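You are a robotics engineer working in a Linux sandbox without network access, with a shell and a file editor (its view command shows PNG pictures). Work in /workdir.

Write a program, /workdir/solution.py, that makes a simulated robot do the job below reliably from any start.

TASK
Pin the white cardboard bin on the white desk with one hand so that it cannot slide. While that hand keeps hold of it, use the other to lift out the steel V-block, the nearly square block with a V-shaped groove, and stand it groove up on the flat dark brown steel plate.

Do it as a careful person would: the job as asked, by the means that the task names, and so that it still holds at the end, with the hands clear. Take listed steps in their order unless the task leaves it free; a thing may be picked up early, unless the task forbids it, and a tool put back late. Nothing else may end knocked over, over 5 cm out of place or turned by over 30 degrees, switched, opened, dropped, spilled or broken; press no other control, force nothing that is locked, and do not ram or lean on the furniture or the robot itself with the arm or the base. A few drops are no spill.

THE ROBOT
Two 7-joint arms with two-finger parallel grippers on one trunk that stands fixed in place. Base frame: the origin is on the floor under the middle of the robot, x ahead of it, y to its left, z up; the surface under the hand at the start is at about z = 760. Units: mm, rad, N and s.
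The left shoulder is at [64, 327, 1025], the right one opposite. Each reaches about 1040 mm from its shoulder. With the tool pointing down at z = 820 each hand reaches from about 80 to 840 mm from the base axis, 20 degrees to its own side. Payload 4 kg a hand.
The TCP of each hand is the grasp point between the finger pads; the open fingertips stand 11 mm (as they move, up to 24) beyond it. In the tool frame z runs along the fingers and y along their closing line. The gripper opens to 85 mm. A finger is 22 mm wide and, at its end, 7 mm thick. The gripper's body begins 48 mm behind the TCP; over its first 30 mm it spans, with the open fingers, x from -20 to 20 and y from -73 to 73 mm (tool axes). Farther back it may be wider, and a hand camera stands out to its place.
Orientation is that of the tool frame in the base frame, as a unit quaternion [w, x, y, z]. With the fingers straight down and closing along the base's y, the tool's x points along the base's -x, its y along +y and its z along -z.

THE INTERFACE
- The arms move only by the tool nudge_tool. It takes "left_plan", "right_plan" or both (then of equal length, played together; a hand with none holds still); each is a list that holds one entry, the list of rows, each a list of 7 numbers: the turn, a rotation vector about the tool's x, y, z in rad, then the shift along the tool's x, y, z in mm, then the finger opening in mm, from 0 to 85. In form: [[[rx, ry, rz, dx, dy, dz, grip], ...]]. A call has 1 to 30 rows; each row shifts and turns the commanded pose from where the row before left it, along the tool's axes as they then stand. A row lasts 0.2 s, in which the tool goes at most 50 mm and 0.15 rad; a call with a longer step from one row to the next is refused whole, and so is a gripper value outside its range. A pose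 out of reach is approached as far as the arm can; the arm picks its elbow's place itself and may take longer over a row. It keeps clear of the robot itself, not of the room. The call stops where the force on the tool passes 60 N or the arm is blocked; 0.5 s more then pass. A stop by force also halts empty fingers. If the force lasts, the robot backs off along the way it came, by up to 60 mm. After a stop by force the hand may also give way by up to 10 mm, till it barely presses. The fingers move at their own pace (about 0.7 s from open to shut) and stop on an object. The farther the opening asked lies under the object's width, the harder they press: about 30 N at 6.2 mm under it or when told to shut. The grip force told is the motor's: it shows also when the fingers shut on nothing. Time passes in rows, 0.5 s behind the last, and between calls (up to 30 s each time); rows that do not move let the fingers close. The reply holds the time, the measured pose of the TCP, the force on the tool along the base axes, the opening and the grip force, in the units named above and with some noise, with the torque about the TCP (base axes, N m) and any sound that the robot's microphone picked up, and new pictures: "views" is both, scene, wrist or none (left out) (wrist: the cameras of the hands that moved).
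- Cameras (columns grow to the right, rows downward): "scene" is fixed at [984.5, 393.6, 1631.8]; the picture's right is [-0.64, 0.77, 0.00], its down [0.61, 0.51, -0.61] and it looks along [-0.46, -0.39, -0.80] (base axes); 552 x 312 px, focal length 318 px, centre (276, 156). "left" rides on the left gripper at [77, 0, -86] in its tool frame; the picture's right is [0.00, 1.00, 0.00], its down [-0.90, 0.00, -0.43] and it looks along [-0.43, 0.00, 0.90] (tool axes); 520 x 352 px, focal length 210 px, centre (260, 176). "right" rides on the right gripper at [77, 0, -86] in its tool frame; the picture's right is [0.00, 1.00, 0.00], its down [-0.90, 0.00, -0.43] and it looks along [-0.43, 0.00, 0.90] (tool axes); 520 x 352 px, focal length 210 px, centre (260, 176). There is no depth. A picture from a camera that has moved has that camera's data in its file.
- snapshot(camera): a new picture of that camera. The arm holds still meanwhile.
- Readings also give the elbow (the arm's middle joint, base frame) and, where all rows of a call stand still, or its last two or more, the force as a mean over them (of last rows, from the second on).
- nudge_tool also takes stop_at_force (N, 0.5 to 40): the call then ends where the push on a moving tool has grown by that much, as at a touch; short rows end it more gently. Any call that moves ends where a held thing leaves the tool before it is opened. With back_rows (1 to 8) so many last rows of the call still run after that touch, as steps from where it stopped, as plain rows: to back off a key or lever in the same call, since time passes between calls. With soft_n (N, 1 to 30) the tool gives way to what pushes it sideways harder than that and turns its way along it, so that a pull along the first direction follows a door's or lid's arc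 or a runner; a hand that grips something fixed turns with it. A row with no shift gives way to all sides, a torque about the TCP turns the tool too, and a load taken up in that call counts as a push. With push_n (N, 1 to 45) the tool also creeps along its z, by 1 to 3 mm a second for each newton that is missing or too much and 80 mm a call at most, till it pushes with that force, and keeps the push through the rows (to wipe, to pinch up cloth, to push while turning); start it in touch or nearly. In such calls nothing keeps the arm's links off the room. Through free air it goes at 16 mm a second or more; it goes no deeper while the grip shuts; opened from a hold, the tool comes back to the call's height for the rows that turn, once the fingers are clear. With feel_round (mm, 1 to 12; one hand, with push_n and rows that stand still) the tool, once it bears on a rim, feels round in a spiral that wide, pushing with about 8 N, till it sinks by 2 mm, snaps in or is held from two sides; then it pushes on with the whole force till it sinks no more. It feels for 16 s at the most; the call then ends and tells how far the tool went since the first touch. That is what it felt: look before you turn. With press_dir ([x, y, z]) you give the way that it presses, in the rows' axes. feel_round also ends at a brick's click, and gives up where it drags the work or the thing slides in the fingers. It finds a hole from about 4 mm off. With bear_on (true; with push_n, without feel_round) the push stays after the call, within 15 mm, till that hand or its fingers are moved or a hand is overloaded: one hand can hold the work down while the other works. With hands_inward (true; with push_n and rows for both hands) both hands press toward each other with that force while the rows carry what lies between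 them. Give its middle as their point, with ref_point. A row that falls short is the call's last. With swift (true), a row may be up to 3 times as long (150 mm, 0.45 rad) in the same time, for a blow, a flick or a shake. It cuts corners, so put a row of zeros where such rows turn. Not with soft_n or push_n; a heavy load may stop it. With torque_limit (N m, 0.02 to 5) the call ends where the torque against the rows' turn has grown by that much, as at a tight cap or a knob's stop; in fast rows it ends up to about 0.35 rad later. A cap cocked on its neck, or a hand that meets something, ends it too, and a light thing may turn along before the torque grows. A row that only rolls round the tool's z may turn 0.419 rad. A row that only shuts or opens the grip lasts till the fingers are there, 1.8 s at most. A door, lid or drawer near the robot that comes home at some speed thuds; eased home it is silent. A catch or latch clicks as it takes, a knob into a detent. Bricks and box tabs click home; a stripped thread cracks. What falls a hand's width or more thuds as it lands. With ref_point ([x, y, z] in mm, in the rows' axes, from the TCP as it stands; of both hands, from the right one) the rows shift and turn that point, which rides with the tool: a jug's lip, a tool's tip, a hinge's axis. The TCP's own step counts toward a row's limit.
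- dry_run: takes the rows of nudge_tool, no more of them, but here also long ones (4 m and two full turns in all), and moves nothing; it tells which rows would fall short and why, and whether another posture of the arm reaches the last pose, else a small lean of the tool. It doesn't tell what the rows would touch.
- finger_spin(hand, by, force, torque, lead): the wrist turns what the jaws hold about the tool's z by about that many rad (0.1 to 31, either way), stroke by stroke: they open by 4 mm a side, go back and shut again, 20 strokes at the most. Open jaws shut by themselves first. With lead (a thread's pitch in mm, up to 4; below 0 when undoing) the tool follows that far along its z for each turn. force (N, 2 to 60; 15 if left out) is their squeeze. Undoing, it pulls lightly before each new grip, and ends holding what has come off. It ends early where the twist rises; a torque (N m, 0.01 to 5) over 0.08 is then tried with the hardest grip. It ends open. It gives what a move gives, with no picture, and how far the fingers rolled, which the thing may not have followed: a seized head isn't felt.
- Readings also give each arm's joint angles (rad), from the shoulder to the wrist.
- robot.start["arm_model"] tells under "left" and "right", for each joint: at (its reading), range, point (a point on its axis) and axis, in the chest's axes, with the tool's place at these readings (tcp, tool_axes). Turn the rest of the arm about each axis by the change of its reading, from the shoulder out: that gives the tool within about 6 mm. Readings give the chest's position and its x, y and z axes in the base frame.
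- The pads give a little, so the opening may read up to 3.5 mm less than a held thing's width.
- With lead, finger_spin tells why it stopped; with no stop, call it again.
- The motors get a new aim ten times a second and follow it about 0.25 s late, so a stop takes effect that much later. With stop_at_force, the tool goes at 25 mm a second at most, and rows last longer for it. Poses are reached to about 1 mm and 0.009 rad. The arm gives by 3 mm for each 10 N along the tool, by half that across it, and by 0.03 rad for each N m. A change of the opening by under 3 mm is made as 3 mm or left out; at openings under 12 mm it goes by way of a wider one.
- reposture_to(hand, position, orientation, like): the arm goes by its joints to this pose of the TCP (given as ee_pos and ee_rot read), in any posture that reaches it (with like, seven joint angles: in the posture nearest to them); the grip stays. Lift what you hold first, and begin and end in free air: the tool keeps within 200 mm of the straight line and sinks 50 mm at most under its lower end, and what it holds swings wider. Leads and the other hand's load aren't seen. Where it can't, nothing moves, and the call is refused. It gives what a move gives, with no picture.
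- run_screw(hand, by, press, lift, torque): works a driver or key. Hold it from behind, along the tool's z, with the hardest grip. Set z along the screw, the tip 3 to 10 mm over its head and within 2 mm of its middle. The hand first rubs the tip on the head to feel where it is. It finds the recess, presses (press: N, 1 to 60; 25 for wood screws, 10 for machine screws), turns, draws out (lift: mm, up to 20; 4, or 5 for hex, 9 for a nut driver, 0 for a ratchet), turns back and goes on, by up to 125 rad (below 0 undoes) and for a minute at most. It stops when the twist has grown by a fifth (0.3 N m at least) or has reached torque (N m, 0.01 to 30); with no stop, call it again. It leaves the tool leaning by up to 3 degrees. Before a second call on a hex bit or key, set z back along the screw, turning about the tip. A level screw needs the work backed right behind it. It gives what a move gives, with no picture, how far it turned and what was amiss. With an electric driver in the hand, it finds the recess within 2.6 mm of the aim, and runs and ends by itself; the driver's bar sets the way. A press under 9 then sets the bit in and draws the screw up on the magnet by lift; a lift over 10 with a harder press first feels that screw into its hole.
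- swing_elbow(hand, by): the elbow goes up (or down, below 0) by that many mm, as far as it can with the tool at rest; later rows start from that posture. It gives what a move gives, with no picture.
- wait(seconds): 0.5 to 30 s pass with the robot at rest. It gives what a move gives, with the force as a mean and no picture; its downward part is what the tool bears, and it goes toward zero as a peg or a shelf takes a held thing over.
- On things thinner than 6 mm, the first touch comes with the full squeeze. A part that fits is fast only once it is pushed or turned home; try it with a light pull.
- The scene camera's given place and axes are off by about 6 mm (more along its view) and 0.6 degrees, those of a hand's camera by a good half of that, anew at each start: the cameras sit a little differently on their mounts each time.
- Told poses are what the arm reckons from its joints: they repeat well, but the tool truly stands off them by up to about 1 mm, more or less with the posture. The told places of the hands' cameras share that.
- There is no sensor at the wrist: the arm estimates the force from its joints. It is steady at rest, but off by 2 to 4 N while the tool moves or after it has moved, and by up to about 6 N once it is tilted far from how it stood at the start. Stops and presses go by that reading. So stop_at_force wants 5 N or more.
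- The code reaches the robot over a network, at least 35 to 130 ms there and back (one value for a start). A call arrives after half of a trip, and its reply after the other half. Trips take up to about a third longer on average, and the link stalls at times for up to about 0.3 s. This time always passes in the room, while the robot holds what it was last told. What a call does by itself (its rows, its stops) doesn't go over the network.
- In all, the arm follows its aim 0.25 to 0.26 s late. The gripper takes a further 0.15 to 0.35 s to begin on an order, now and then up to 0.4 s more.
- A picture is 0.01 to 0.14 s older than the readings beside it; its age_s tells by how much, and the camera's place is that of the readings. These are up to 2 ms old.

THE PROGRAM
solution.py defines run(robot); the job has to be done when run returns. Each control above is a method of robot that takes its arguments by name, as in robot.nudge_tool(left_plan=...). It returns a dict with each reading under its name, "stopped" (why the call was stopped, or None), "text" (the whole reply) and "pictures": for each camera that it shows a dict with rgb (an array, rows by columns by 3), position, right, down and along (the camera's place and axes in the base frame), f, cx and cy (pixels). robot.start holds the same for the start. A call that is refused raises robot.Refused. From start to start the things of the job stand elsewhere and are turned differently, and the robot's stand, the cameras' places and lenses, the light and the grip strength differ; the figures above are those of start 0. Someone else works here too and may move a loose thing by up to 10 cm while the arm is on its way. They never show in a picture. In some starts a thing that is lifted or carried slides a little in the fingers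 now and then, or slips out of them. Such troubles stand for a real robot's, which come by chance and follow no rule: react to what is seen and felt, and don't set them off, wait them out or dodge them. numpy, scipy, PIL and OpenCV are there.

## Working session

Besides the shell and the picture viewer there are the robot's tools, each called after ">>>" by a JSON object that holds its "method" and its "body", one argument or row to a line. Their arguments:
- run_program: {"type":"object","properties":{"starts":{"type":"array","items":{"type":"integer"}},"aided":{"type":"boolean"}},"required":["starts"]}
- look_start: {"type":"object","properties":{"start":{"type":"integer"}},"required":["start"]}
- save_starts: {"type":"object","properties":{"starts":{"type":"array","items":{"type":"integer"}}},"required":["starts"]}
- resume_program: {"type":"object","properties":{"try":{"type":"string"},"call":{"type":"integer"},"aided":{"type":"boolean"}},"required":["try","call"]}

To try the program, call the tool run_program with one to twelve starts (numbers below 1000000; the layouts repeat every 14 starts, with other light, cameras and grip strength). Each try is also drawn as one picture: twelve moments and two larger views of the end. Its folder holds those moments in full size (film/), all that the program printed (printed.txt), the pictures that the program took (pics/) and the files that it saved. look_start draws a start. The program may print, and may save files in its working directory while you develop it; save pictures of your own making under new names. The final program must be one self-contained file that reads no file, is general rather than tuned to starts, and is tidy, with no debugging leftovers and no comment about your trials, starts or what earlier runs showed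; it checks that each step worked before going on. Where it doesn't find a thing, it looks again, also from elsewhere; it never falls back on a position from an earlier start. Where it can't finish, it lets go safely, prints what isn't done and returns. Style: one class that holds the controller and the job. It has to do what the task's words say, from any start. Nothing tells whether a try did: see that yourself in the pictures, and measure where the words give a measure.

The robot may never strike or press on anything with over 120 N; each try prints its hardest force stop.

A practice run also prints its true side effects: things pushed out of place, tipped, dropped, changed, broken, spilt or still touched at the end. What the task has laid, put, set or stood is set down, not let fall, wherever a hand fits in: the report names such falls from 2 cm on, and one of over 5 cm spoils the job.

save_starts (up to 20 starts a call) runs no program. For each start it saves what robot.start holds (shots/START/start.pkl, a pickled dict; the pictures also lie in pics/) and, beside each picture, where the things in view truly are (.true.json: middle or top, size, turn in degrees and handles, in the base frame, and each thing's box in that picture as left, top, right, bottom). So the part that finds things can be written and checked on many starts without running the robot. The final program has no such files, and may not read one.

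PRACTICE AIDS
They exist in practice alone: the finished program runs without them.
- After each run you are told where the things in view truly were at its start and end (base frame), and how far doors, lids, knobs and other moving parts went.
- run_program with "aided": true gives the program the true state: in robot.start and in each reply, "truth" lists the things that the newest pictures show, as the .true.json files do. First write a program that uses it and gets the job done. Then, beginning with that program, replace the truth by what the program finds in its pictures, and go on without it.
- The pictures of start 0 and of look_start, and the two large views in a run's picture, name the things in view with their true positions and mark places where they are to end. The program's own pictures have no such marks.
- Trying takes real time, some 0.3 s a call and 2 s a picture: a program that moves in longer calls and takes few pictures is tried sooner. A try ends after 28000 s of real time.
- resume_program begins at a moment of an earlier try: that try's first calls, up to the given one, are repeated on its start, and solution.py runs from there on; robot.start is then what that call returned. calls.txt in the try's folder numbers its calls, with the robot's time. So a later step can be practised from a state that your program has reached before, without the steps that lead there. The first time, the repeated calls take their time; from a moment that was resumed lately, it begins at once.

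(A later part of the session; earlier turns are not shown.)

>>> {"method": "run_program", "body": {
  "starts": [15,24,25,26,14,18,29,38,39,40,28,32],
  "aided": true
}}

```text
start 15: the program ran to its end; ended at 92 s after 50 calls; force stops 0; side effects: none; picture: runs/007_start15/film.png
truly, at the start (base frame, mm): lot bin middle [698.0, 69.0, 805.0], turned -13.0 degrees; vee block middle [737.0, -4.0, 781.0], turned -80.0 degrees; steel plate middle [723.0, -259.0, 763.0], turned -6.0 degrees; chuck jaw middle [639.0, 151.0, 781.0], turned -117.0 degrees; chuck jaw middle [604.0, 1.0, 781.0], turned 52.0 degrees; strap clamp middle [665.0, -29.0, 771.0], turned 84.0 degrees; strap clamp middle [781.0, 135.0, 771.0], turned 93.0 degrees
truly, at the end (base frame, mm): lot bin middle [699.0, 68.0, 805.0], turned -13.0 degrees; vee block middle [724.0, -260.0, 784.0], turned -180.0 degrees; steel plate middle [723.0, -259.0, 763.0], turned -6.0 degrees; chuck jaw middle [640.0, 151.0, 781.0], turned -118.0 degrees; shop towel middle [766.0, -465.0, 764.0], its own corners [[647.0, -384.0, 761.0], [646.0, -391.0, 762.0], [653.0, -390.0, 764.0], [658.0, -386.0, 765.0]], 27% lying open; strap clamp middle [783.0, 135.0, 771.0], turned 93.0 degrees; strap clamp middle [666.0, -29.0, 771.0], turned 84.0 degrees; chuck jaw middle [605.0, 1.0, 781.0], turned 52.0 degrees

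start 24: the program ran to its end; ended at 89 s after 50 calls; force stops 0; side effects: none; picture: runs/007_start24/film.png
truly, at the start (base frame, mm): lot bin middle [746.0, 174.0, 805.0], turned -10.0 degrees; vee block middle [788.0, 102.0, 781.0], turned -77.0 degrees; steel plate middle [856.0, -160.0, 763.0], turned 98.0 degrees; chuck jaw middle [683.0, 253.0, 781.0], turned -115.0 degrees; chuck jaw middle [656.0, 101.0, 781.0], turned 55.0 degrees; strap clamp middle [718.0, 75.0, 771.0], turned 87.0 degrees
truly, at the end (base frame, mm): lot bin middle [747.0, 174.0, 805.0], turned -10.0 degrees; vee block middle [858.0, -161.0, 784.0], turned -120.0 degrees; steel plate middle [856.0, -160.0, 763.0], turned 98.0 degrees; chuck jaw middle [684.0, 253.0, 781.0], turned -115.0 degrees; chuck jaw middle [656.0, 101.0, 781.0], turned 55.0 degrees; shop towel middle [816.0, -366.0, 764.0], its own corners [[697.0, -284.0, 761.0], [696.0, -291.0, 762.0], [703.0, -290.0, 764.0], [708.0, -286.0, 765.0]], 27% lying open; strap clamp middle [827.0, 244.0, 771.0], turned 96.0 degrees; strap clamp middle [718.0, 74.0, 771.0], turned 87.0 degrees

start 25: the program ran to its end; ended at 101 s after 51 calls; force stops 0; side effects: none; picture: runs/007_start25/film.png
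truly, at the start (base frame, mm): lot bin middle [594.0, 183.0, 805.0], turned 152.0 degrees; vee block middle [575.0, 264.0, 781.0], turned 86.0 degrees; steel plate middle [765.0, -227.0, 763.0], turned 165.0 degrees; strap clamp middle [497.0, 140.0, 771.0], turned -101.0 degrees; strap clamp middle [651.0, 269.0, 771.0], turned -110.0 degrees; shop towel middle [466.0, -415.0, 764.0], its own corners [[347.0, -334.0, 761.0], [346.0, -341.0, 762.0], [353.0, -340.0, 764.0], [358.0, -336.0, 765.0]], 27% lying open; chuck jaw middle [702.0, 225.0, 781.0], turned -143.0 degrees; chuck jaw middle [631.0, 88.0, 781.0], turned 48.0 degrees
truly, at the end (base frame, mm): lot bin middle [595.0, 183.0, 805.0], turned 152.0 degrees; vee block middle [765.0, -226.0, 784.0], turned -60.0 degrees; steel plate middle [765.0, -227.0, 763.0], turned 165.0 degrees; strap clamp middle [651.0, 270.0, 771.0], turned -110.0 degrees; shop towel middle [466.0, -415.0, 764.0], its own corners [[347.0, -334.0, 761.0], [346.0, -341.0, 762.0], [353.0, -340.0, 764.0], [358.0, -336.0, 765.0]], 27% lying open; chuck jaw middle [703.0, 225.0, 781.0], turned -142.0 degrees; strap clamp middle [497.0, 140.0, 771.0], turned -101.0 degrees; chuck jaw middle [632.0, 88.0, 781.0], turned 48.0 degrees

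start 26: the program ran to its end; ended at 89 s after 48 calls; force stops 0; side effects: none; picture: runs/007_start26/film.png
truly, at the start (base frame, mm): lot bin middle [661.0, 201.0, 805.0], turned -87.0 degrees; vee block middle [601.0, 144.0, 781.0], turned -154.0 degrees; steel plate middle [754.0, -208.0, 763.0], turned 140.0 degrees; chuck jaw middle [570.0, 273.0, 781.0], turned -22.0 degrees; strap clamp middle [558.0, 206.0, 771.0], turned 10.0 degrees; shop towel middle [466.0, -415.0, 764.0], its own corners [[347.0, -334.0, 761.0], [346.0, -341.0, 762.0], [353.0, -340.0, 764.0], [358.0, -336.0, 765.0]], 27% lying open
truly, at the end (base frame, mm): lot bin middle [661.0, 200.0, 805.0], turned -87.0 degrees; vee block middle [584.0, -19.0, 778.0], turned 120.0 degrees; steel plate middle [754.0, -208.0, 763.0], turned 140.0 degrees; chuck jaw middle [570.0, 272.0, 781.0], turned -22.0 degrees; strap clamp middle [558.0, 206.0, 771.0], turned 10.0 degrees; shop towel middle [466.0, -415.0, 764.0], its own corners [[347.0, -334.0, 761.0], [346.0, -341.0, 762.0], [353.0, -340.0, 764.0], [358.0, -336.0, 765.0]], 27% lying open; chuck jaw middle [725.0, 280.0, 781.0], turned 168.0 degrees; strap clamp middle [748.0, 138.0, 771.0], turned 19.0 degrees

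start 14: the program ran to its end; ended at 101 s after 51 calls; force stops 0; side effects: none; picture: runs/007_start14/film.png
truly, at the start (base frame, mm): lot bin middle [771.0, 147.0, 805.0], turned 95.0 degrees; vee block middle [829.0, 206.0, 781.0], turned 29.0 degrees; steel plate middle [413.0, -201.0, 763.0], turned 107.0 degrees; strap clamp middle [682.0, 205.0, 771.0], turned -158.0 degrees; shop towel middle [466.0, -416.0, 764.0], its own corners [[347.0, -334.0, 761.0], [346.0, -341.0, 762.0], [353.0, -340.0, 764.0], [358.0, -336.0, 765.0]], 27% lying open; chuck jaw middle [711.0, 65.0, 781.0], turned -9.0 degrees
truly, at the end (base frame, mm): lot bin middle [770.0, 147.0, 805.0], turned 95.0 degrees; vee block middle [413.0, -202.0, 784.0], turned -75.0 degrees; steel plate middle [413.0, -201.0, 763.0], turned 107.0 degrees; shop towel middle [466.0, -416.0, 764.0], its own corners [[347.0, -334.0, 761.0], [346.0, -341.0, 762.0], [353.0, -340.0, 764.0], [358.0, -336.0, 765.0]], 27% lying open; strap clamp middle [682.0, 206.0, 771.0], turned -158.0 degrees; chuck jaw middle [711.0, 65.0, 781.0], turned -9.0 degrees

start 18: the program ran to its end; ended at 103 s after 51 calls; force stops 0; side effects: none; picture: runs/007_start18/film.png
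truly, at the start (base frame, mm): lot bin middle [681.0, 333.0, 805.0], turned 105.0 degrees; vee block middle [728.0, 401.0, 781.0], turned 38.0 degrees; steel plate middle [603.0, -70.0, 763.0], turned 25.0 degrees; strap clamp middle [583.0, 375.0, 771.0], turned -149.0 degrees; chuck jaw middle [636.0, 242.0, 781.0], turned 1.0 degrees
truly, at the end (base frame, mm): lot bin middle [681.0, 334.0, 805.0], turned 105.0 degrees; vee block middle [604.0, -69.0, 784.0], turned -105.0 degrees; steel plate middle [603.0, -70.0, 763.0], turned 25.0 degrees; strap clamp middle [584.0, 376.0, 771.0], turned -149.0 degrees; chuck jaw middle [636.0, 243.0, 781.0], turned 1.0 degrees; shop towel middle [716.0, -366.0, 764.0], its own corners [[597.0, -284.0, 761.0], [596.0, -291.0, 762.0], [603.0, -290.0, 764.0], [608.0, -286.0, 765.0]], 27% lying open; strap clamp middle [783.0, 350.0, 771.0], turned -158.0 degrees; chuck jaw middle [785.0, 283.0, 781.0], turned 170.0 degrees

start 29: the program ran to its end; ended at 95 s after 50 calls; force stops 0; side effects: none; picture: runs/007_start29/film.png
truly, at the start (base frame, mm): lot bin middle [698.0, 69.0, 805.0], turned -13.0 degrees; vee block middle [737.0, -5.0, 781.0], turned -80.0 degrees; steel plate middle [723.0, -259.0, 763.0], turned -6.0 degrees; chuck jaw middle [639.0, 151.0, 781.0], turned -117.0 degrees; chuck jaw middle [604.0, 1.0, 781.0], turned 52.0 degrees; strap clamp middle [665.0, -29.0, 771.0], turned 84.0 degrees
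truly, at the end (base frame, mm): lot bin middle [699.0, 69.0, 805.0], turned -13.0 degrees; vee block middle [723.0, -259.0, 784.0], turned -180.0 degrees; steel plate middle [723.0, -259.0, 763.0], turned -6.0 degrees; chuck jaw middle [640.0, 151.0, 781.0], turned -118.0 degrees; shop towel middle [766.0, -466.0, 764.0], its own corners [[647.0, -384.0, 761.0], [646.0, -391.0, 762.0], [653.0, -390.0, 764.0], [658.0, -386.0, 765.0]], 27% lying open; strap clamp middle [782.0, 135.0, 771.0], turned 93.0 degrees; strap clamp middle [665.0, -29.0, 771.0], turned 84.0 degrees; chuck jaw middle [605.0, 1.0, 781.0], turned 52.0 degrees

start 38: the program ran to its end; ended at 88 s after 50 calls; force stops 0; side effects: none; picture: runs/007_start38/film.png
truly, at the start (base frame, mm): lot bin middle [746.0, 174.0, 805.0], turned -10.0 degrees; vee block middle [788.0, 102.0, 781.0], turned -77.0 degrees; steel plate middle [856.0, -160.0, 763.0], turned 98.0 degrees; chuck jaw middle [683.0, 253.0, 781.0], turned -115.0 degrees; chuck jaw middle [656.0, 101.0, 781.0], turned 55.0 degrees; strap clamp middle [718.0, 75.0, 771.0], turned 87.0 degrees; strap clamp middle [826.0, 244.0, 771.0], turned 96.0 degrees; shop towel middle [816.0, -366.0, 764.0], its own corners [[697.0, -284.0, 761.0], [696.0, -291.0, 762.0], [703.0, -290.0, 764.0], [708.0, -286.0, 765.0]], 27% lying open
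truly, at the end (base frame, mm): lot bin middle [747.0, 174.0, 805.0], turned -10.0 degrees; vee block middle [857.0, -161.0, 784.0], turned -120.0 degrees; steel plate middle [856.0, -160.0, 763.0], turned 98.0 degrees; chuck jaw middle [683.0, 253.0, 781.0], turned -115.0 degrees; chuck jaw middle [656.0, 101.0, 781.0], turned 55.0 degrees; shop towel middle [816.0, -366.0, 764.0], its own corners [[697.0, -284.0, 761.0], [696.0, -291.0, 762.0], [703.0, -290.0, 764.0], [708.0, -286.0, 765.0]], 27% lying open; strap clamp middle [827.0, 244.0, 771.0], turned 96.0 degrees; strap clamp middle [718.0, 74.0, 771.0], turned 87.0 degrees

start 39: the program ran to its end; ended at 98 s after 51 calls; force stops 0; side effects: none; picture: runs/007_start39/film.png
truly, at the start (base frame, mm): lot bin middle [594.0, 183.0, 805.0], turned 152.0 degrees; vee block middle [575.0, 264.0, 781.0], turned 86.0 degrees; steel plate middle [765.0, -227.0, 763.0], turned 165.0 degrees; strap clamp middle [497.0, 140.0, 771.0], turned -101.0 degrees; strap clamp middle [651.0, 269.0, 771.0], turned -110.0 degrees; chuck jaw middle [631.0, 88.0, 781.0], turned 48.0 degrees; chuck jaw middle [702.0, 225.0, 781.0], turned -143.0 degrees; shop towel middle [466.0, -416.0, 764.0], its own corners [[347.0, -334.0, 761.0], [346.0, -341.0, 762.0], [353.0, -340.0, 764.0], [358.0, -336.0, 765.0]], 27% lying open
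truly, at the end (base frame, mm): lot bin middle [595.0, 183.0, 805.0], turned 152.0 degrees; vee block middle [766.0, -227.0, 784.0], turned -60.0 degrees; steel plate middle [765.0, -227.0, 763.0], turned 165.0 degrees; strap clamp middle [651.0, 270.0, 771.0], turned -111.0 degrees; shop towel middle [466.0, -416.0, 764.0], its own corners [[347.0, -334.0, 761.0], [346.0, -341.0, 762.0], [353.0, -340.0, 764.0], [358.0, -336.0, 765.0]], 27% lying open; chuck jaw middle [703.0, 226.0, 781.0], turned -143.0 degrees; strap clamp middle [497.0, 140.0, 771.0], turned -101.0 degrees; chuck jaw middle [631.0, 89.0, 781.0], turned 48.0 degrees

start 40: the program ran to its end; ended at 89 s after 46 calls; force stops 0; side effects: none; picture: runs/007_start40/film.png
truly, at the start (base frame, mm): lot bin middle [661.0, 201.0, 805.0], turned -87.0 degrees; vee block middle [601.0, 144.0, 781.0], turned -154.0 degrees; steel plate middle [754.0, -208.0, 763.0], turned 140.0 degrees; shop towel middle [466.0, -416.0, 764.0], its own corners [[347.0, -334.0, 761.0], [346.0, -341.0, 762.0], [353.0, -340.0, 764.0], [358.0, -336.0, 765.0]], 27% lying open; strap clamp middle [558.0, 206.0, 771.0], turned 10.0 degrees; chuck jaw middle [570.0, 273.0, 781.0], turned -22.0 degrees
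truly, at the end (base frame, mm): lot bin middle [661.0, 201.0, 805.0], turned -87.0 degrees; vee block middle [603.0, 144.0, 781.0], turned -153.0 degrees; steel plate middle [754.0, -208.0, 763.0], turned 140.0 degrees; chuck jaw middle [570.0, 273.0, 781.0], turned -22.0 degrees; strap clamp middle [558.0, 206.0, 771.0], turned 10.0 degrees; shop towel middle [466.0, -416.0, 764.0], its own corners [[347.0, -334.0, 761.0], [346.0, -341.0, 762.0], [353.0, -340.0, 764.0], [358.0, -336.0, 765.0]], 27% lying open; chuck jaw middle [725.0, 281.0, 781.0], turned 168.0 degrees; strap clamp middle [748.0, 139.0, 771.0], turned 19.0 degrees

start 28: the program ran to its end; ended at 102 s after 51 calls; force stops 0; side effects: none; picture: runs/007_start28/film.png
truly, at the start (base frame, mm): lot bin middle [771.0, 147.0, 805.0], turned 95.0 degrees; vee block middle [829.0, 206.0, 781.0], turned 29.0 degrees; steel plate middle [413.0, -201.0, 763.0], turned 107.0 degrees; shop towel middle [466.0, -416.0, 764.0], its own corners [[347.0, -334.0, 761.0], [346.0, -341.0, 762.0], [353.0, -340.0, 764.0], [358.0, -336.0, 765.0]], 27% lying open; strap clamp middle [682.0, 205.0, 771.0], turned -158.0 degrees; chuck jaw middle [711.0, 65.0, 781.0], turned -9.0 degrees
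truly, at the end (base frame, mm): lot bin middle [772.0, 147.0, 805.0], turned 95.0 degrees; vee block middle [413.0, -201.0, 784.0], turned -75.0 degrees; steel plate middle [413.0, -201.0, 763.0], turned 107.0 degrees; shop towel middle [466.0, -416.0, 764.0], its own corners [[347.0, -334.0, 761.0], [346.0, -341.0, 762.0], [353.0, -340.0, 764.0], [358.0, -336.0, 765.0]], 27% lying open; strap clamp middle [683.0, 206.0, 771.0], turned -158.0 degrees; chuck jaw middle [712.0, 65.0, 781.0], turned -9.0 degrees

start 32: the program ran to its end; ended at 100 s after 51 calls; force stops 0; side effects: none; picture: runs/007_start32/film.png
truly, at the start (base frame, mm): lot bin middle [681.0, 333.0, 805.0], turned 105.0 degrees; vee block middle [728.0, 401.0, 781.0], turned 38.0 degrees; steel plate middle [603.0, -70.0, 763.0], turned 25.0 degrees; strap clamp middle [583.0, 375.0, 771.0], turned -149.0 degrees; chuck jaw middle [636.0, 242.0, 781.0], turned 1.0 degrees
truly, at the end (base frame, mm): lot bin middle [682.0, 334.0, 805.0], turned 105.0 degrees; vee block middle [604.0, -69.0, 784.0], turned -105.0 degrees; steel plate middle [603.0, -70.0, 763.0], turned 25.0 degrees; strap clamp middle [584.0, 376.0, 771.0], turned -149.0 degrees; chuck jaw middle [637.0, 243.0, 781.0], turned 1.0 degrees; shop towel middle [716.0, -366.0, 764.0], its own corners [[597.0, -284.0, 761.0], [596.0, -291.0, 762.0], [603.0, -290.0, 764.0], [608.0, -286.0, 765.0]], 27% lying open; strap clamp middle [783.0, 351.0, 771.0], turned -158.0 degrees; chuck jaw middle [786.0, 283.0, 781.0], turned 170.0 degrees
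```

```bash
cd /workdir; for d in runs/007_*; do echo == $d; grep -E "EXC|KEY|STOP|~|differ" $d/log.txt | grep -vE "touch$|~ (lifted|carried|placed) [0-9.]+ vee" | cut -c1-220; done
```

```text
== runs/007_start14
== runs/007_start15
== runs/007_start18
== runs/007_start24
== runs/007_start25
  joints differ [-2.7  -0.96 -2.28 -0.03 -0.76  0.35  0.74]
== runs/007_start26
  ~ gripped 70.2 vee block [601.0, 144.0, 781.0] -154.0 -> [600.0, 143.0, 782.0] -154.0 0
  STOP move stopped in row 19 (right hand): the held thing left the tool
  KEY heard thud
  joints differ [ 0.04  0.36  0.48 -0.74 -0.26  0.4  -0.98]
== runs/007_start28
== runs/007_start29
== runs/007_start32
== runs/007_start38
== runs/007_start39
== runs/007_start40
  STOP move stopped in row 5 (right hand): the held thing left the tool
```

```bash
cd /workdir && ls . src dev runs | head -150 && cat src/a_head.py src/b_kin.py
```

```text
.:
dev
pics
runs
shots
solution.py
src
start0
v

dev:
common.py
exec1.py
feas.py
j.py
kin.py
layouts.py
mont.py
nul.py
quiet.py
rect.py
rect2.py
tplan.py
tq.py
zero.py

runs:
002_start12
003_start12
004_start3
005_start1
005_start3
006_start0
006_start10
006_start11
006_start12
006_start13
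006_start2
006_start4
006_start5
006_start6
006_start7
006_start8
006_start9
007_start14
007_start15
007_start18
007_start24
007_start25
007_start26
007_start28
007_start29
007_start32
007_start38
007_start39
007_start40

src:
a_head.py
b_kin.py
c_plan.py
"""Pin the cardboard bin with one hand and stand the V-block on the steel plate with the other.

Lengths are in mm, angles in rad. A hand pose is [x, y, z, heading, tilt]: the fingers
always close along a level line, the hand camera sits on the side that the heading points
to, and a positive tilt swings the fingers from straight down towards the heading.
A place on the desk is [x, y, yaw].
"""
from collections import namedtuple

import cv2
import numpy as np
from scipy import ndimage
from scipy.spatial import ConvexHull
from scipy.spatial.transform import Rotation

# The things of the job.
DESK_Z = 760.0
FLOOR_Z = DESK_Z + 3.0
BIN_HALF = np.array([121.5, 182.5])
BIN_HEIGHT, BIN_FRONT_HEIGHT, BIN_SLOPE_Y = 90.0, 45.0, -87.0
PLATE_HALF = np.array([100.0, 70.0])
PLATE_Z = DESK_Z + 6.0
BLOCK_HALF = np.array([25.0, 22.0, 18.0])
GROOVE_HALF, GROOVE_DEPTH = 17.0, 17.0

# The robot.
SIDE = {"left": 1.0, "right": -1.0}
OTHER = {"left": "right", "right": "left"}
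SHOULDER = np.array([60.0, 330.0, 1024.8])
LINKS = np.array([[0, 0, 0], [0, 5.4, 0], [0, 6.4, 210.4], [0, -6.4, 210.4],
                  [0, -6.4, 208.4], [0, -0.2, 105.9], [0, -0.2, 167.5]])
UPPER_ARM, FOREARM, WRIST_TO_TCP, FLANGE_TO_TCP = 420.8, 314.3, 309.5, 142.0
JOINT_ENDS = np.array([3.05, 2.2, 3.05, 2.53, 3.05, 2.04, 3.05])
FULL_OPENING = 85.0
HAND_BALLS = np.array([(0, 0, 0, 26), (0, 35, -30, 30), (0, -35, -30, 30), (0, 42, -72, 30),
                       (0, -42, -72, 30), (0, 0, -110, 45), (-42, 0, -103, 28), (84, 0, -100, 24),
                       (62, 24, -155, 30), (62, -24, -155, 30), (0, 0, -160, 42), (0, 0, -210, 42),
                       (0, 0, -260, 46), (0, 0, -309.5, 56)])
BALL_RADII = np.r_[HAND_BALLS[:, 3], [56, 46, 44, 46], [52, 50, 50, 52, 58, 68]].astype(np.float32)

# How the job is done.
QUARTER = np.pi / 2
TILTS = np.radians(np.arange(-50, 66, 5))
HEADINGS = np.radians(np.arange(-180, 180, 15))
SWIVELS = (0.2, 1.35)
FINGER_PLAY = 15.0
PIN_OPENING = 28.0
PIN_FORCE = 8.0
HOVER_Z = DESK_Z + BIN_HEIGHT + 50.0

Block = namedtuple("Block", "centre axes")
Scene = namedtuple("Scene", "bin plate parts")
Transfer = namedtuple("Transfer", "grasp release width final")
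Plan = namedtuple("Plan", "cost picker pick_swivel pin pin_swivel transfer")


# ---------------------------------------------------------------- geometry and kinematics

def rot_z(angle):
    c, s, o = np.cos(angle), np.sin(angle), np.zeros_like(angle, dtype=float)
    return np.stack([c, -s, o, s, c, o, o, o, o + 1], -1).reshape(np.shape(angle) + (3, 3))


def rot_y(angle):
    c, s, o = np.cos(angle), np.sin(angle), np.zeros_like(angle, dtype=float)
    return np.stack([c, o, s, o, o + 1, o, -s, o, c], -1).reshape(np.shape(angle) + (3, 3))


def wrap(angle, period=2 * np.pi):
    return (angle + period / 2) % period - period / 2


def norm(vectors):
    return np.linalg.norm(vectors, axis=-1)


def grid(*axes):
    """All combinations of the given values, one a row."""
    return np.stack(np.meshgrid(*axes, indexing="ij"), -1).reshape(-1, len(axes)).astype(float)


def shortfall(value, ample, least):
    """A cost that is 0 from an ample value on, 1 at the least allowed one and steep beyond."""
    lack = np.maximum((value - ample) / (least - ample), 0.0)
    return np.where(lack > 1, 100 * lack, lack ** 2)


def to_world(place, points):
    """Points given relative to a place on the desk, in the base frame."""
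    return np.asarray(points, float) @ rot_z(place[2]).T + [place[0], place[1], DESK_Z]


def to_local(place, points):
    return (np.asarray(points, float) - [place[0], place[1], DESK_Z]) @ rot_z(place[2])


def box_distance(offset, half):
    """Signed distance to a box of the given half sizes."""
    excess = np.abs(offset) - half
    return norm(np.maximum(excess, 0)) + np.minimum(excess.max(-1), 0)


def rectangle(half, height):
    return np.array([[sx * half[0], sy * half[1], height]
                     for sx, sy in ((-1, -1), (1, -1), (1, 1), (-1, 1))])


def tool_axes(pose):
    return rot_z(pose[..., 3]) @ rot_y(-pose[..., 4]) * [1, -1, -1]


def at_height(pose, z):
    pose = np.array(pose, float)
    pose[..., 2] = z
    return pose


def joint_signs(hand):
    side = SIDE[hand]
    return np.array([-side, 1, side, 1, side, 1, side])


def arm_chain(hand, joints):
    """The joints' places and axes, the TCP and the tool's axes."""
    mirror, signs = np.array([1, SIDE[hand], 1]), joint_signs(hand)
    point, frame = SHOULDER * mirror, np.broadcast_to(np.eye(3), joints.shape[:-1] + (3, 3))
    points, axes = [], []
    for i, link in enumerate(LINKS * mirror):
        point = point + frame @ link
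        points.append(point)
        axes.append(frame[..., 1 if i % 2 else 2] * signs[i])
        frame = frame @ (rot_y if i % 2 else rot_z)(joints[..., i] * signs[i])
    tcp = point + FLANGE_TO_TCP * frame[..., 2]
    return np.stack(points, -2), np.stack(axes, -2), tcp, frame * [-1, -1, 1]


def shoulder_to_wrist(hand, poses):
    return poses[..., :3] - WRIST_TO_TCP * tool_axes(poses)[..., 2] - SHOULDER * [1, SIDE[hand], 1]


def arm_posture(hand, poses, swivel):
    """Joint angles for hand poses, with the elbow swung outwards from the top by swivel."""
    span = shoulder_to_wrist(hand, poses)
    length = norm(span)[..., None]
    ahead = span / length
    up = [0, 0, 1] - ahead * ahead[..., 2:]
    up /= norm(up)[..., None]
    along = np.clip((UPPER_ARM ** 2 - FOREARM ** 2 + length ** 2) / (2 * length), 0, UPPER_ARM - 0.1)
    aside = np.cos(swivel) * up + np.sin(swivel) * SIDE[hand] * np.cross(up, ahead)
    upper = along * ahead + np.sqrt(UPPER_ARM ** 2 - along ** 2) * aside
    axes, frame, angles = tool_axes(poses), np.eye(3), []
    for link in (upper, span - upper, axes[..., 2]):
        x, y, z = np.moveaxis(np.einsum("...i,...ij->...j", link, frame), -1, 0)
        angles += [np.arctan2(y, x), np.arctan2(np.hypot(x, y), z)]
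        frame = frame @ rot_z(angles[-2]) @ rot_y(angles[-1])
    x, y, _ = np.moveaxis(np.einsum("...i,...ij->...j", -axes[..., 0], frame), -1, 0)
    return np.stack(angles + [np.arctan2(y, x)], -1) * joint_signs(hand)


def follow(hand, joints, paths):
    """Joint angles along paths (path, step, pose), changing as little as possible each step."""
    joints, wanted, result = np.tile(joints, (len(paths), 1)), tool_axes(paths), []
    for step in range(paths.shape[1]):
        points, axes, tcp, frame = arm_chain(hand, joints)
        effect = np.concatenate([np.cross(axes, tcp[:, None] - points) / 1000, axes], -1)
        turn = np.cross(frame, wanted[:, step], axis=1).sum(2) / 2
        error = np.concatenate([(paths[:, step, :3] - tcp) / 1000, turn], -1)
        gram = effect.transpose(0, 2, 1) @ effect + 1e-4 * np.eye(6)
        joints = joints + (effect @ np.linalg.solve(gram, error[..., None]))[..., 0]
        result.append(joints)
    return np.stack(result, 1)


def strain(hand, poses, joints):
    """The cost of nearing full stretch, a joint's end or a straight wrist."""
    return (shortfall(norm(shoulder_to_wrist(hand, poses)), 700, 731)
            + shortfall((JOINT_ENDS - np.abs(joints)).min(-1), 0.3, 0.04)
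            + shortfall(np.abs(joints[..., 5]), 0.5, 0.2))


def hand_balls(poses):
    return poses[..., None, :3] + HAND_BALLS[:, :3] @ np.swapaxes(tool_axes(poses), -1, -2)


def arm_balls(hand, joints):
    """Centres of the balls that cover hand, forearm and upper arm."""
    points, _, tcp, frame = arm_chain(hand, joints)
    shoulder, elbow, wrist = (points[..., i:i + 1, :] for i in (1, 3, 5))
    return np.concatenate([tcp[..., None, :] + HAND_BALLS[:, :3] @ np.swapaxes(frame, -1, -2),
                           elbow + np.linspace(0.2, 0.8, 4)[:, None] * (wrist - elbow),
                           shoulder + np.linspace(0.3, 1, 6)[:, None] * (elbow - shoulder)], -2)


def arm_gaps(first, second):
    """Clearances between each arm of one list and each of another, both given as balls."""
    if len(first) > len(second):
        return arm_gaps(second, first).T
    others = (second.transpose(1, 0, 2).reshape(-1, 3) - SHOULDER).astype(np.float32)
    squares, gaps = (others ** 2).sum(1), np.empty((len(first), len(second)), np.float32)
    for i, balls in enumerate((first - SHOULDER).astype(np.float32)):
        apart = np.sqrt(np.abs((balls ** 2).sum(1)[:, None] + squares - 2 * balls @ others.T))
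        nearest = (apart - BALL_RADII[:, None]).min(0).reshape(len(BALL_RADII), len(second))
        gaps[i] = (nearest - BALL_RADII[:, None]).min(0)
    return gaps


def gripper_boxes(opening):
    """Middles and half sizes of boxes that cover the hand's +y half, in the tool frame."""
    y = opening / 2
    swing = np.arccos((y - 5.7) / 57.5)
    out = 57.5 * np.sin(swing) - 44
    knuckle = np.array([30.6 + 31.7 * np.cos(swing - 0.99), -83.5 + 31.7 * np.sin(swing - 0.99)])
    link = np.array([y + 25.7, out - 40]) - knuckle
    width = 7 + abs(link[0]) / 7
    spans = [(-11, 11, y, y + 8, out - 27, out + 11), (-19, 19, y + 1, y + 14, out - 42, out - 26),
             (-14, 14, y + 8, y + 32, out - 47, out - 30), (-20, 20, -26, max(y, 26), -70, -46),
             (-20, 20, -44, 44, -100, -68), (-38, 38, -22, 22, -310, -100),
             (-24, 24, -38, 38, -310, -100), (-58, -30, -19, 19, -124, -83),
             (65, 103, -16, 16, -118, -83), (30, 89, -47, 47, -168, -143)]
    spans += [(-8, 8, my - width, my + width, mz - 13, mz + 13)
              for my, mz in knuckle + np.outer([0.15, 0.5, 0.85], link)]
    spans = np.array(spans).reshape(-1, 3, 2)
    return spans.mean(2), np.diff(spans)[..., 0] / 2


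def hand_gaps(poses, opening, points):
    """Clearance, up to 25 mm, between the hand at each pose and a cloud of points."""
    middles, halves = gripper_boxes(opening)
    gaps = []
    for pose, axes in zip(poses, tool_axes(poses)):
        local = (points - pose[:3]) @ axes
        local[:, 1] = np.abs(local[:, 1])
        local = local[(np.abs(local - [22, 0, -140]) < [106, 100, 190]).all(1)]
        lowest = pose[2] + (middles @ axes[2] - halves @ np.abs(axes[2]))[1:].min()
        gaps.append(box_distance(local[:, None] - middles, halves).min(initial=min(25, lowest - DESK_Z)))
    return np.array(gaps)


def side_height(y):
    """Height of the bin's long walls, which slope down to the low front wall."""
    return np.interp(y, [-BIN_HALF[1], BIN_SLOPE_Y], [BIN_FRONT_HEIGHT, BIN_HEIGHT])


def obstacle_points(scene):
    """Points on the bin's walls and on the other parts in it."""
    half_x, half_y = BIN_HALF - 1.5
    rim = np.vstack([grid([-half_x, half_x], np.linspace(-half_y, half_y, 73)),
                     grid(np.linspace(-half_x, half_x, 49), [-half_y, 4 - half_y, half_y])])
    walls = np.vstack([np.c_[rim, side_height(rim[:, 1]) * share] for share in (1, 0.75, 0.5, 0.25)])
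    return np.vstack([to_world(scene.bin, walls), scene.parts])


def room_gap(scene, balls, radii):
    """Clearance of balls from the desk and from the bin, taken as a solid."""
    gap = balls[..., 2] - DESK_Z
    if scene is not None:
        gap = np.minimum(gap, box_distance(to_local(scene.bin, balls), [*BIN_HALF, BIN_HEIGHT]))
    return (gap - radii).min(-1)


def inside(place, half, points, margin=0.0):
    return box_distance(to_local(place, points)[..., :2], half) < -margin
```

```bash
cd /workdir && cat src/c_plan.py
```

```text
# ---------------------------------------------------------------- planning

def grip_poses(spots, headings, tilts):
    """Hand poses (spot, heading, tilt) that hold a block resting on spots [x, y, z]."""
    poses = np.zeros((len(spots), len(headings), len(tilts), 5))
    poses[..., :3] = np.asarray(spots)[:, None, None]
    poses[..., 3], poses[..., 4] = np.asarray(headings)[:, None], tilts
    poses[..., 2] += 5 + 13 * np.cos(tilts) + 11 * np.abs(np.sin(tilts))
    poses[..., :3] -= 8 * tool_axes(poses)[..., 2]
    return poses


def hover_poses(scene, poses):
    """Poses straight above the given ones from which the hand can travel freely."""
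    near_bin = room_gap(scene, hand_balls(at_height(poses, poses[..., 2] + 45)), HAND_BALLS[:, 3]) < 15
    return at_height(poses, np.maximum(poses[..., 2] + 45, np.where(near_bin, HOVER_Z, 0)))


def foot_of(block):
    return block.centre - [0, 0, np.abs(block.axes[2]) @ BLOCK_HALF]


def block_grips(block):
    """(heading, width, tilt to add till the groove is up, by its faces?) for each way to grip."""
    grips = []
    groove = block.axes[:, 2]
    lines = [(block.axes[:, i] * BLOCK_HALF[i], True) for i in (0, 1) if abs(block.axes[2, i]) < 0.5]
    if len(lines) == 2:
        lines += [(lines[0][0] + sign * lines[1][0], False) for sign in (1, -1)]
    for line, by_faces in lines:
        for heading in wrap(np.arctan2(line[1], line[0]) + np.array([QUARTER, -QUARTER])):
            lean = np.arctan2(groove[:2] @ [np.cos(heading), np.sin(heading)], groove[2])
            grips.append((heading, 2 * norm(line), int(np.round(lean / QUARTER)), by_faces))
    return grips


def free_spots(scene, block):
    """Spots where the block can be set down for a new grip."""
    foot = foot_of(block)
    if not inside(scene.bin, BIN_HALF, foot):
        return np.array([foot, [*scene.plate[:2], PLATE_Z]])
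    spots = to_world(scene.bin, grid(np.arange(-60, 61, 10), np.arange(-120, 121, 10), [FLOOR_Z - DESK_Z]))
    room = norm(spots[:, None, :2] - obstacle_points(scene)[:, :2]).min(1)
    chosen = []
    while len(chosen) < 4 and room.max() > 46:
        chosen.append(spots[room.argmax()])
        room[norm(spots - chosen[-1]) < 28] = 0
    return np.array(chosen or [foot])


def pose_costs(scene, hand, swivel, poses, opening, pins):
    """The cost of each working pose of the picking hand beside each pinning arm."""
    flat = poses.reshape(-1, 5)
    hovers = hover_poses(scene, flat)
    low, high = arm_posture(hand, flat, swivel), arm_posture(hand, hovers, swivel)
    own = 2 * np.maximum(strain(hand, flat, low), strain(hand, hovers, high)) + 0.5 * flat[:, 4] ** 2
    fit = own < 100
    own[fit] += 4 * shortfall(hand_gaps(flat[fit], opening, obstacle_points(scene)), 14, 3)
    fit = own < 100
    costs = np.full((len(flat), len(pins)), np.inf, np.float32)
    gaps = np.minimum(arm_gaps(arm_balls(hand, low[fit]), pins), arm_gaps(arm_balls(hand, high[fit]), pins))
    costs[fit] = own[fit, None] + 4 * shortfall(gaps, 90, 15)
    return costs.reshape(poses.shape[:-1] + (len(pins),))


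def turned(costs, quarters):
    """Costs by tilt (second to last axis), looked up at that tilt plus so many quarter turns."""
    index = np.arange(len(TILTS)) + int(np.round(wrap(quarters * QUARTER) / (TILTS[1] - TILTS[0])))
    known = (index >= 0) & (index < len(TILTS))
    return np.where(known[:, None], costs[..., index % len(TILTS), :], np.inf)


def best_transfers(scene, block, hand, swivel, pins, regrip):
    """For each pinning arm, the cost of getting the block onto the plate and the first transfer.

    With regrip, the block is first set down once where a grip that reaches the plate fits.
    """
    def costs_at(poses, width):
        return pose_costs(scene, hand, swivel, poses, width + FINGER_PLAY, pins)

    offsets = np.vstack([[0, 0], grid([-42, 42], [-16, 16])])
    places = grip_poses(to_world(scene.plate, np.c_[offsets, np.full(5, PLATE_Z - DESK_Z)]), HEADINGS, TILTS)
    place_costs = costs_at(places, 50) + (norm(offsets) / 45)[:, None, None, None]
    if regrip:
        to_plate = place_costs.min((0, 1))
        places = grip_poses(free_spots(scene, block), HEADINGS, TILTS)
        place_costs = costs_at(places, 54)
        onward = {lean: (place_costs + turned(to_plate, lean)).min(2) for lean in (-1, 0, 1)}
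    best, transfers = np.full(len(pins), np.inf), [None] * len(pins)
    quarter = len(HEADINGS) // 4
    for heading, width, lean, by_faces in block_grips(block):
        grasps = grip_poses([foot_of(block)], [heading], TILTS)[0, 0]
        grasp_costs = costs_at(grasps, width) + (0 if by_faces else 2)
        ways = [(lean, place_costs)] if by_faces and not regrip else []
        for left in (-1, 0, 1) if regrip else ():
            if by_faces or left == lean:
                first = 0 if by_faces else quarter // 2
                later = np.min([np.roll(onward[-left if k == 2 else left], -first - k * quarter, 1)
                                for k in range(0, 4, 2 if left else 1)], 0)
                ways.append((lean - left, place_costs + later[:, :, None] + 3))
        for quarters, end_costs in ways:
            totals = (grasp_costs + turned(end_costs, quarters)).reshape(-1, len(pins))
            for pin in np.flatnonzero(totals.min(0) < np.minimum(best, 100)):
                spot, way, tilt = np.unravel_index(totals[:, pin].argmin(), places.shape[:3])
                end_tilt = np.abs(TILTS - TILTS[tilt] - wrap(quarters * QUARTER)).argmin()
                best[pin] = totals[:, pin].min()
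                transfers[pin] = Transfer(grasps[tilt], places[spot, way, end_tilt], width, not regrip)
    return best, transfers


def pin_poses(scene):
    """Hand poses that pinch the rim of one of the bin's walls."""
    half_x, half_y = BIN_HALF - 3
    tilts = np.radians(np.arange(-20, 61, 10))
    rim = np.vstack([grid([-half_x, half_x], np.linspace(-145, 145, 9), [-QUARTER, QUARTER], tilts),
                     grid(np.linspace(-84, 84, 7), [-half_y, half_y], [0, np.pi], tilts)])
    points = to_world(scene.bin, np.c_[rim[:, :2], side_height(rim[:, 1]) + 2])
    return np.c_[points, wrap(rim[:, 2] + scene.bin[2]), rim[:, 3]]


def pin_options(scene, block, hand):
    """Pinning poses within the hand's reach, with their elbow swivels, costs and arms' balls."""
    poses = pin_poses(scene)
    swivels = np.repeat(SWIVELS, len(poses))
    poses = np.tile(poses, (len(SWIVELS), 1))
    hovers = at_height(poses, HOVER_Z)
    joints = arm_posture(hand, poses, swivels[:, None])
    costs = 2 * np.maximum(strain(hand, poses, joints),
                           strain(hand, hovers, arm_posture(hand, hovers, swivels[:, None])))
    costs += 0.5 * poses[:, 4] ** 2
    corners = block.centre + grid(*[[-1, 0, 1]] * 3) * BLOCK_HALF @ block.axes.T
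    fit = costs < 100
    gaps = hand_gaps(poses[fit], PIN_OPENING, np.vstack([obstacle_points(scene), corners]))
    costs[fit] += 3 * shortfall(gaps, 13, 5)
    fit = costs < 100
    return poses[fit], swivels[fit], costs[fit], arm_balls(hand, joints[fit])


def rank_plans(scene, block):
    """Ways to share the job between the hands, the cheapest first."""
    plans = []
    options = {hand: pin_options(scene, block, OTHER[hand]) for hand in SIDE}
    for regrip in (False, True):
        for hand, (pins, swivels, pin_costs, balls) in options.items():
            for swivel in SWIVELS if len(pins) else ():
                costs, transfers = best_transfers(scene, block, hand, swivel, balls, regrip)
                crossing = SIDE[hand] * (scene.plate[1] - pins[:, 1]) < 0
                costs = costs + pin_costs + 1.5 * crossing
                plans += [Plan(costs[i], hand, swivel, pins[i], swivels[i], transfers[i])
                          for i in np.argsort(costs)[:3] if costs[i] < 100]
        plans.sort(key=lambda plan: plan.cost)
        if plans and plans[0].cost < 4:
            break
    return plans


def path_length(poses):
    steps = np.diff(poses, axis=-2)
    return np.hypot(norm(steps[..., :3]), 250 * norm(steps[..., 3:]))


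def trace(corners, steps):
    """Evenly spaced poses along each leg of paths (path, corner, pose)."""
    shares = np.arange(1, steps + 1)[:, None] / steps
    legs = corners[:, :-1, None] + shares * np.diff(corners, axis=1)[:, :, None]
    return legs.reshape(len(corners), -1, 5)


def find_path(scene, hand, joints, start, end, other_arm, loaded=False):
    """Corner poses of a clear path and the joint angles at its end, or None.

    Two corners between start and end are shifted at random and the best paths kept. A loaded
    hand also stays low and over the part of the desk that bin and plate span.
    """
    def costs_of(corners):
        poses = trace(corners, 14)
        postures = follow(hand, joints, poses)
        balls = arm_balls(hand, postures)
        gaps = arm_gaps(balls.reshape(-1, len(BALL_RADII), 3), other_arm[None]).reshape(poses.shape[:2])
        risk = (strain(hand, poses, postures) + 3 * shortfall(gaps, 80, 8)
                + 2 * shortfall(room_gap(scene, balls, BALL_RADII), 24 if loaded else 45, 8))
        costs = risk.max(1) + risk.mean(1) + path_length(corners).sum(1) / 500
        if loaded:
            overhang = (poses[..., :2] @ hull[:, :2].T + hull[:, 2]).max((1, 2))
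            costs += np.maximum(overhang + 30, 0) / 60 + (poses[..., 2] - DESK_Z).mean(1) / 80
        return costs, risk.max(1), postures[:, -1]

    if loaded:
        hull = ConvexHull(np.vstack([to_world(scene.bin, rectangle(BIN_HALF, 0)),
                                     to_world(scene.plate, rectangle(PLATE_HALF, 0))])[:, :2]).equations
    random = np.random.default_rng(0)
    turn = wrap(end[3] - start[3])
    for heading in start[3] + np.array([turn, turn - np.copysign(2 * np.pi, turn)]):
        kept = np.linspace(start, [*end[:3], heading, end[4]], 4)[None]
        for spread in (1, 0.8, 0.5, 0.3, 0.2, 0.1, 0.05):
            corners = kept[np.arange(160) % len(kept)]
            shifts = random.normal(size=(160, 2, 5)) * random.random((160, 1, 1)) * [170, 170, 90, 0.6, 0.3]
            corners[len(kept):, 1:3] += spread * shifts[len(kept):]
            costs, risks, postures = costs_of(corners)
            order = np.argsort(costs)[:8]
            kept = corners[order]
        if risks[order[0]] < 100:
            return kept[0], postures[order[0]]
    return None
```

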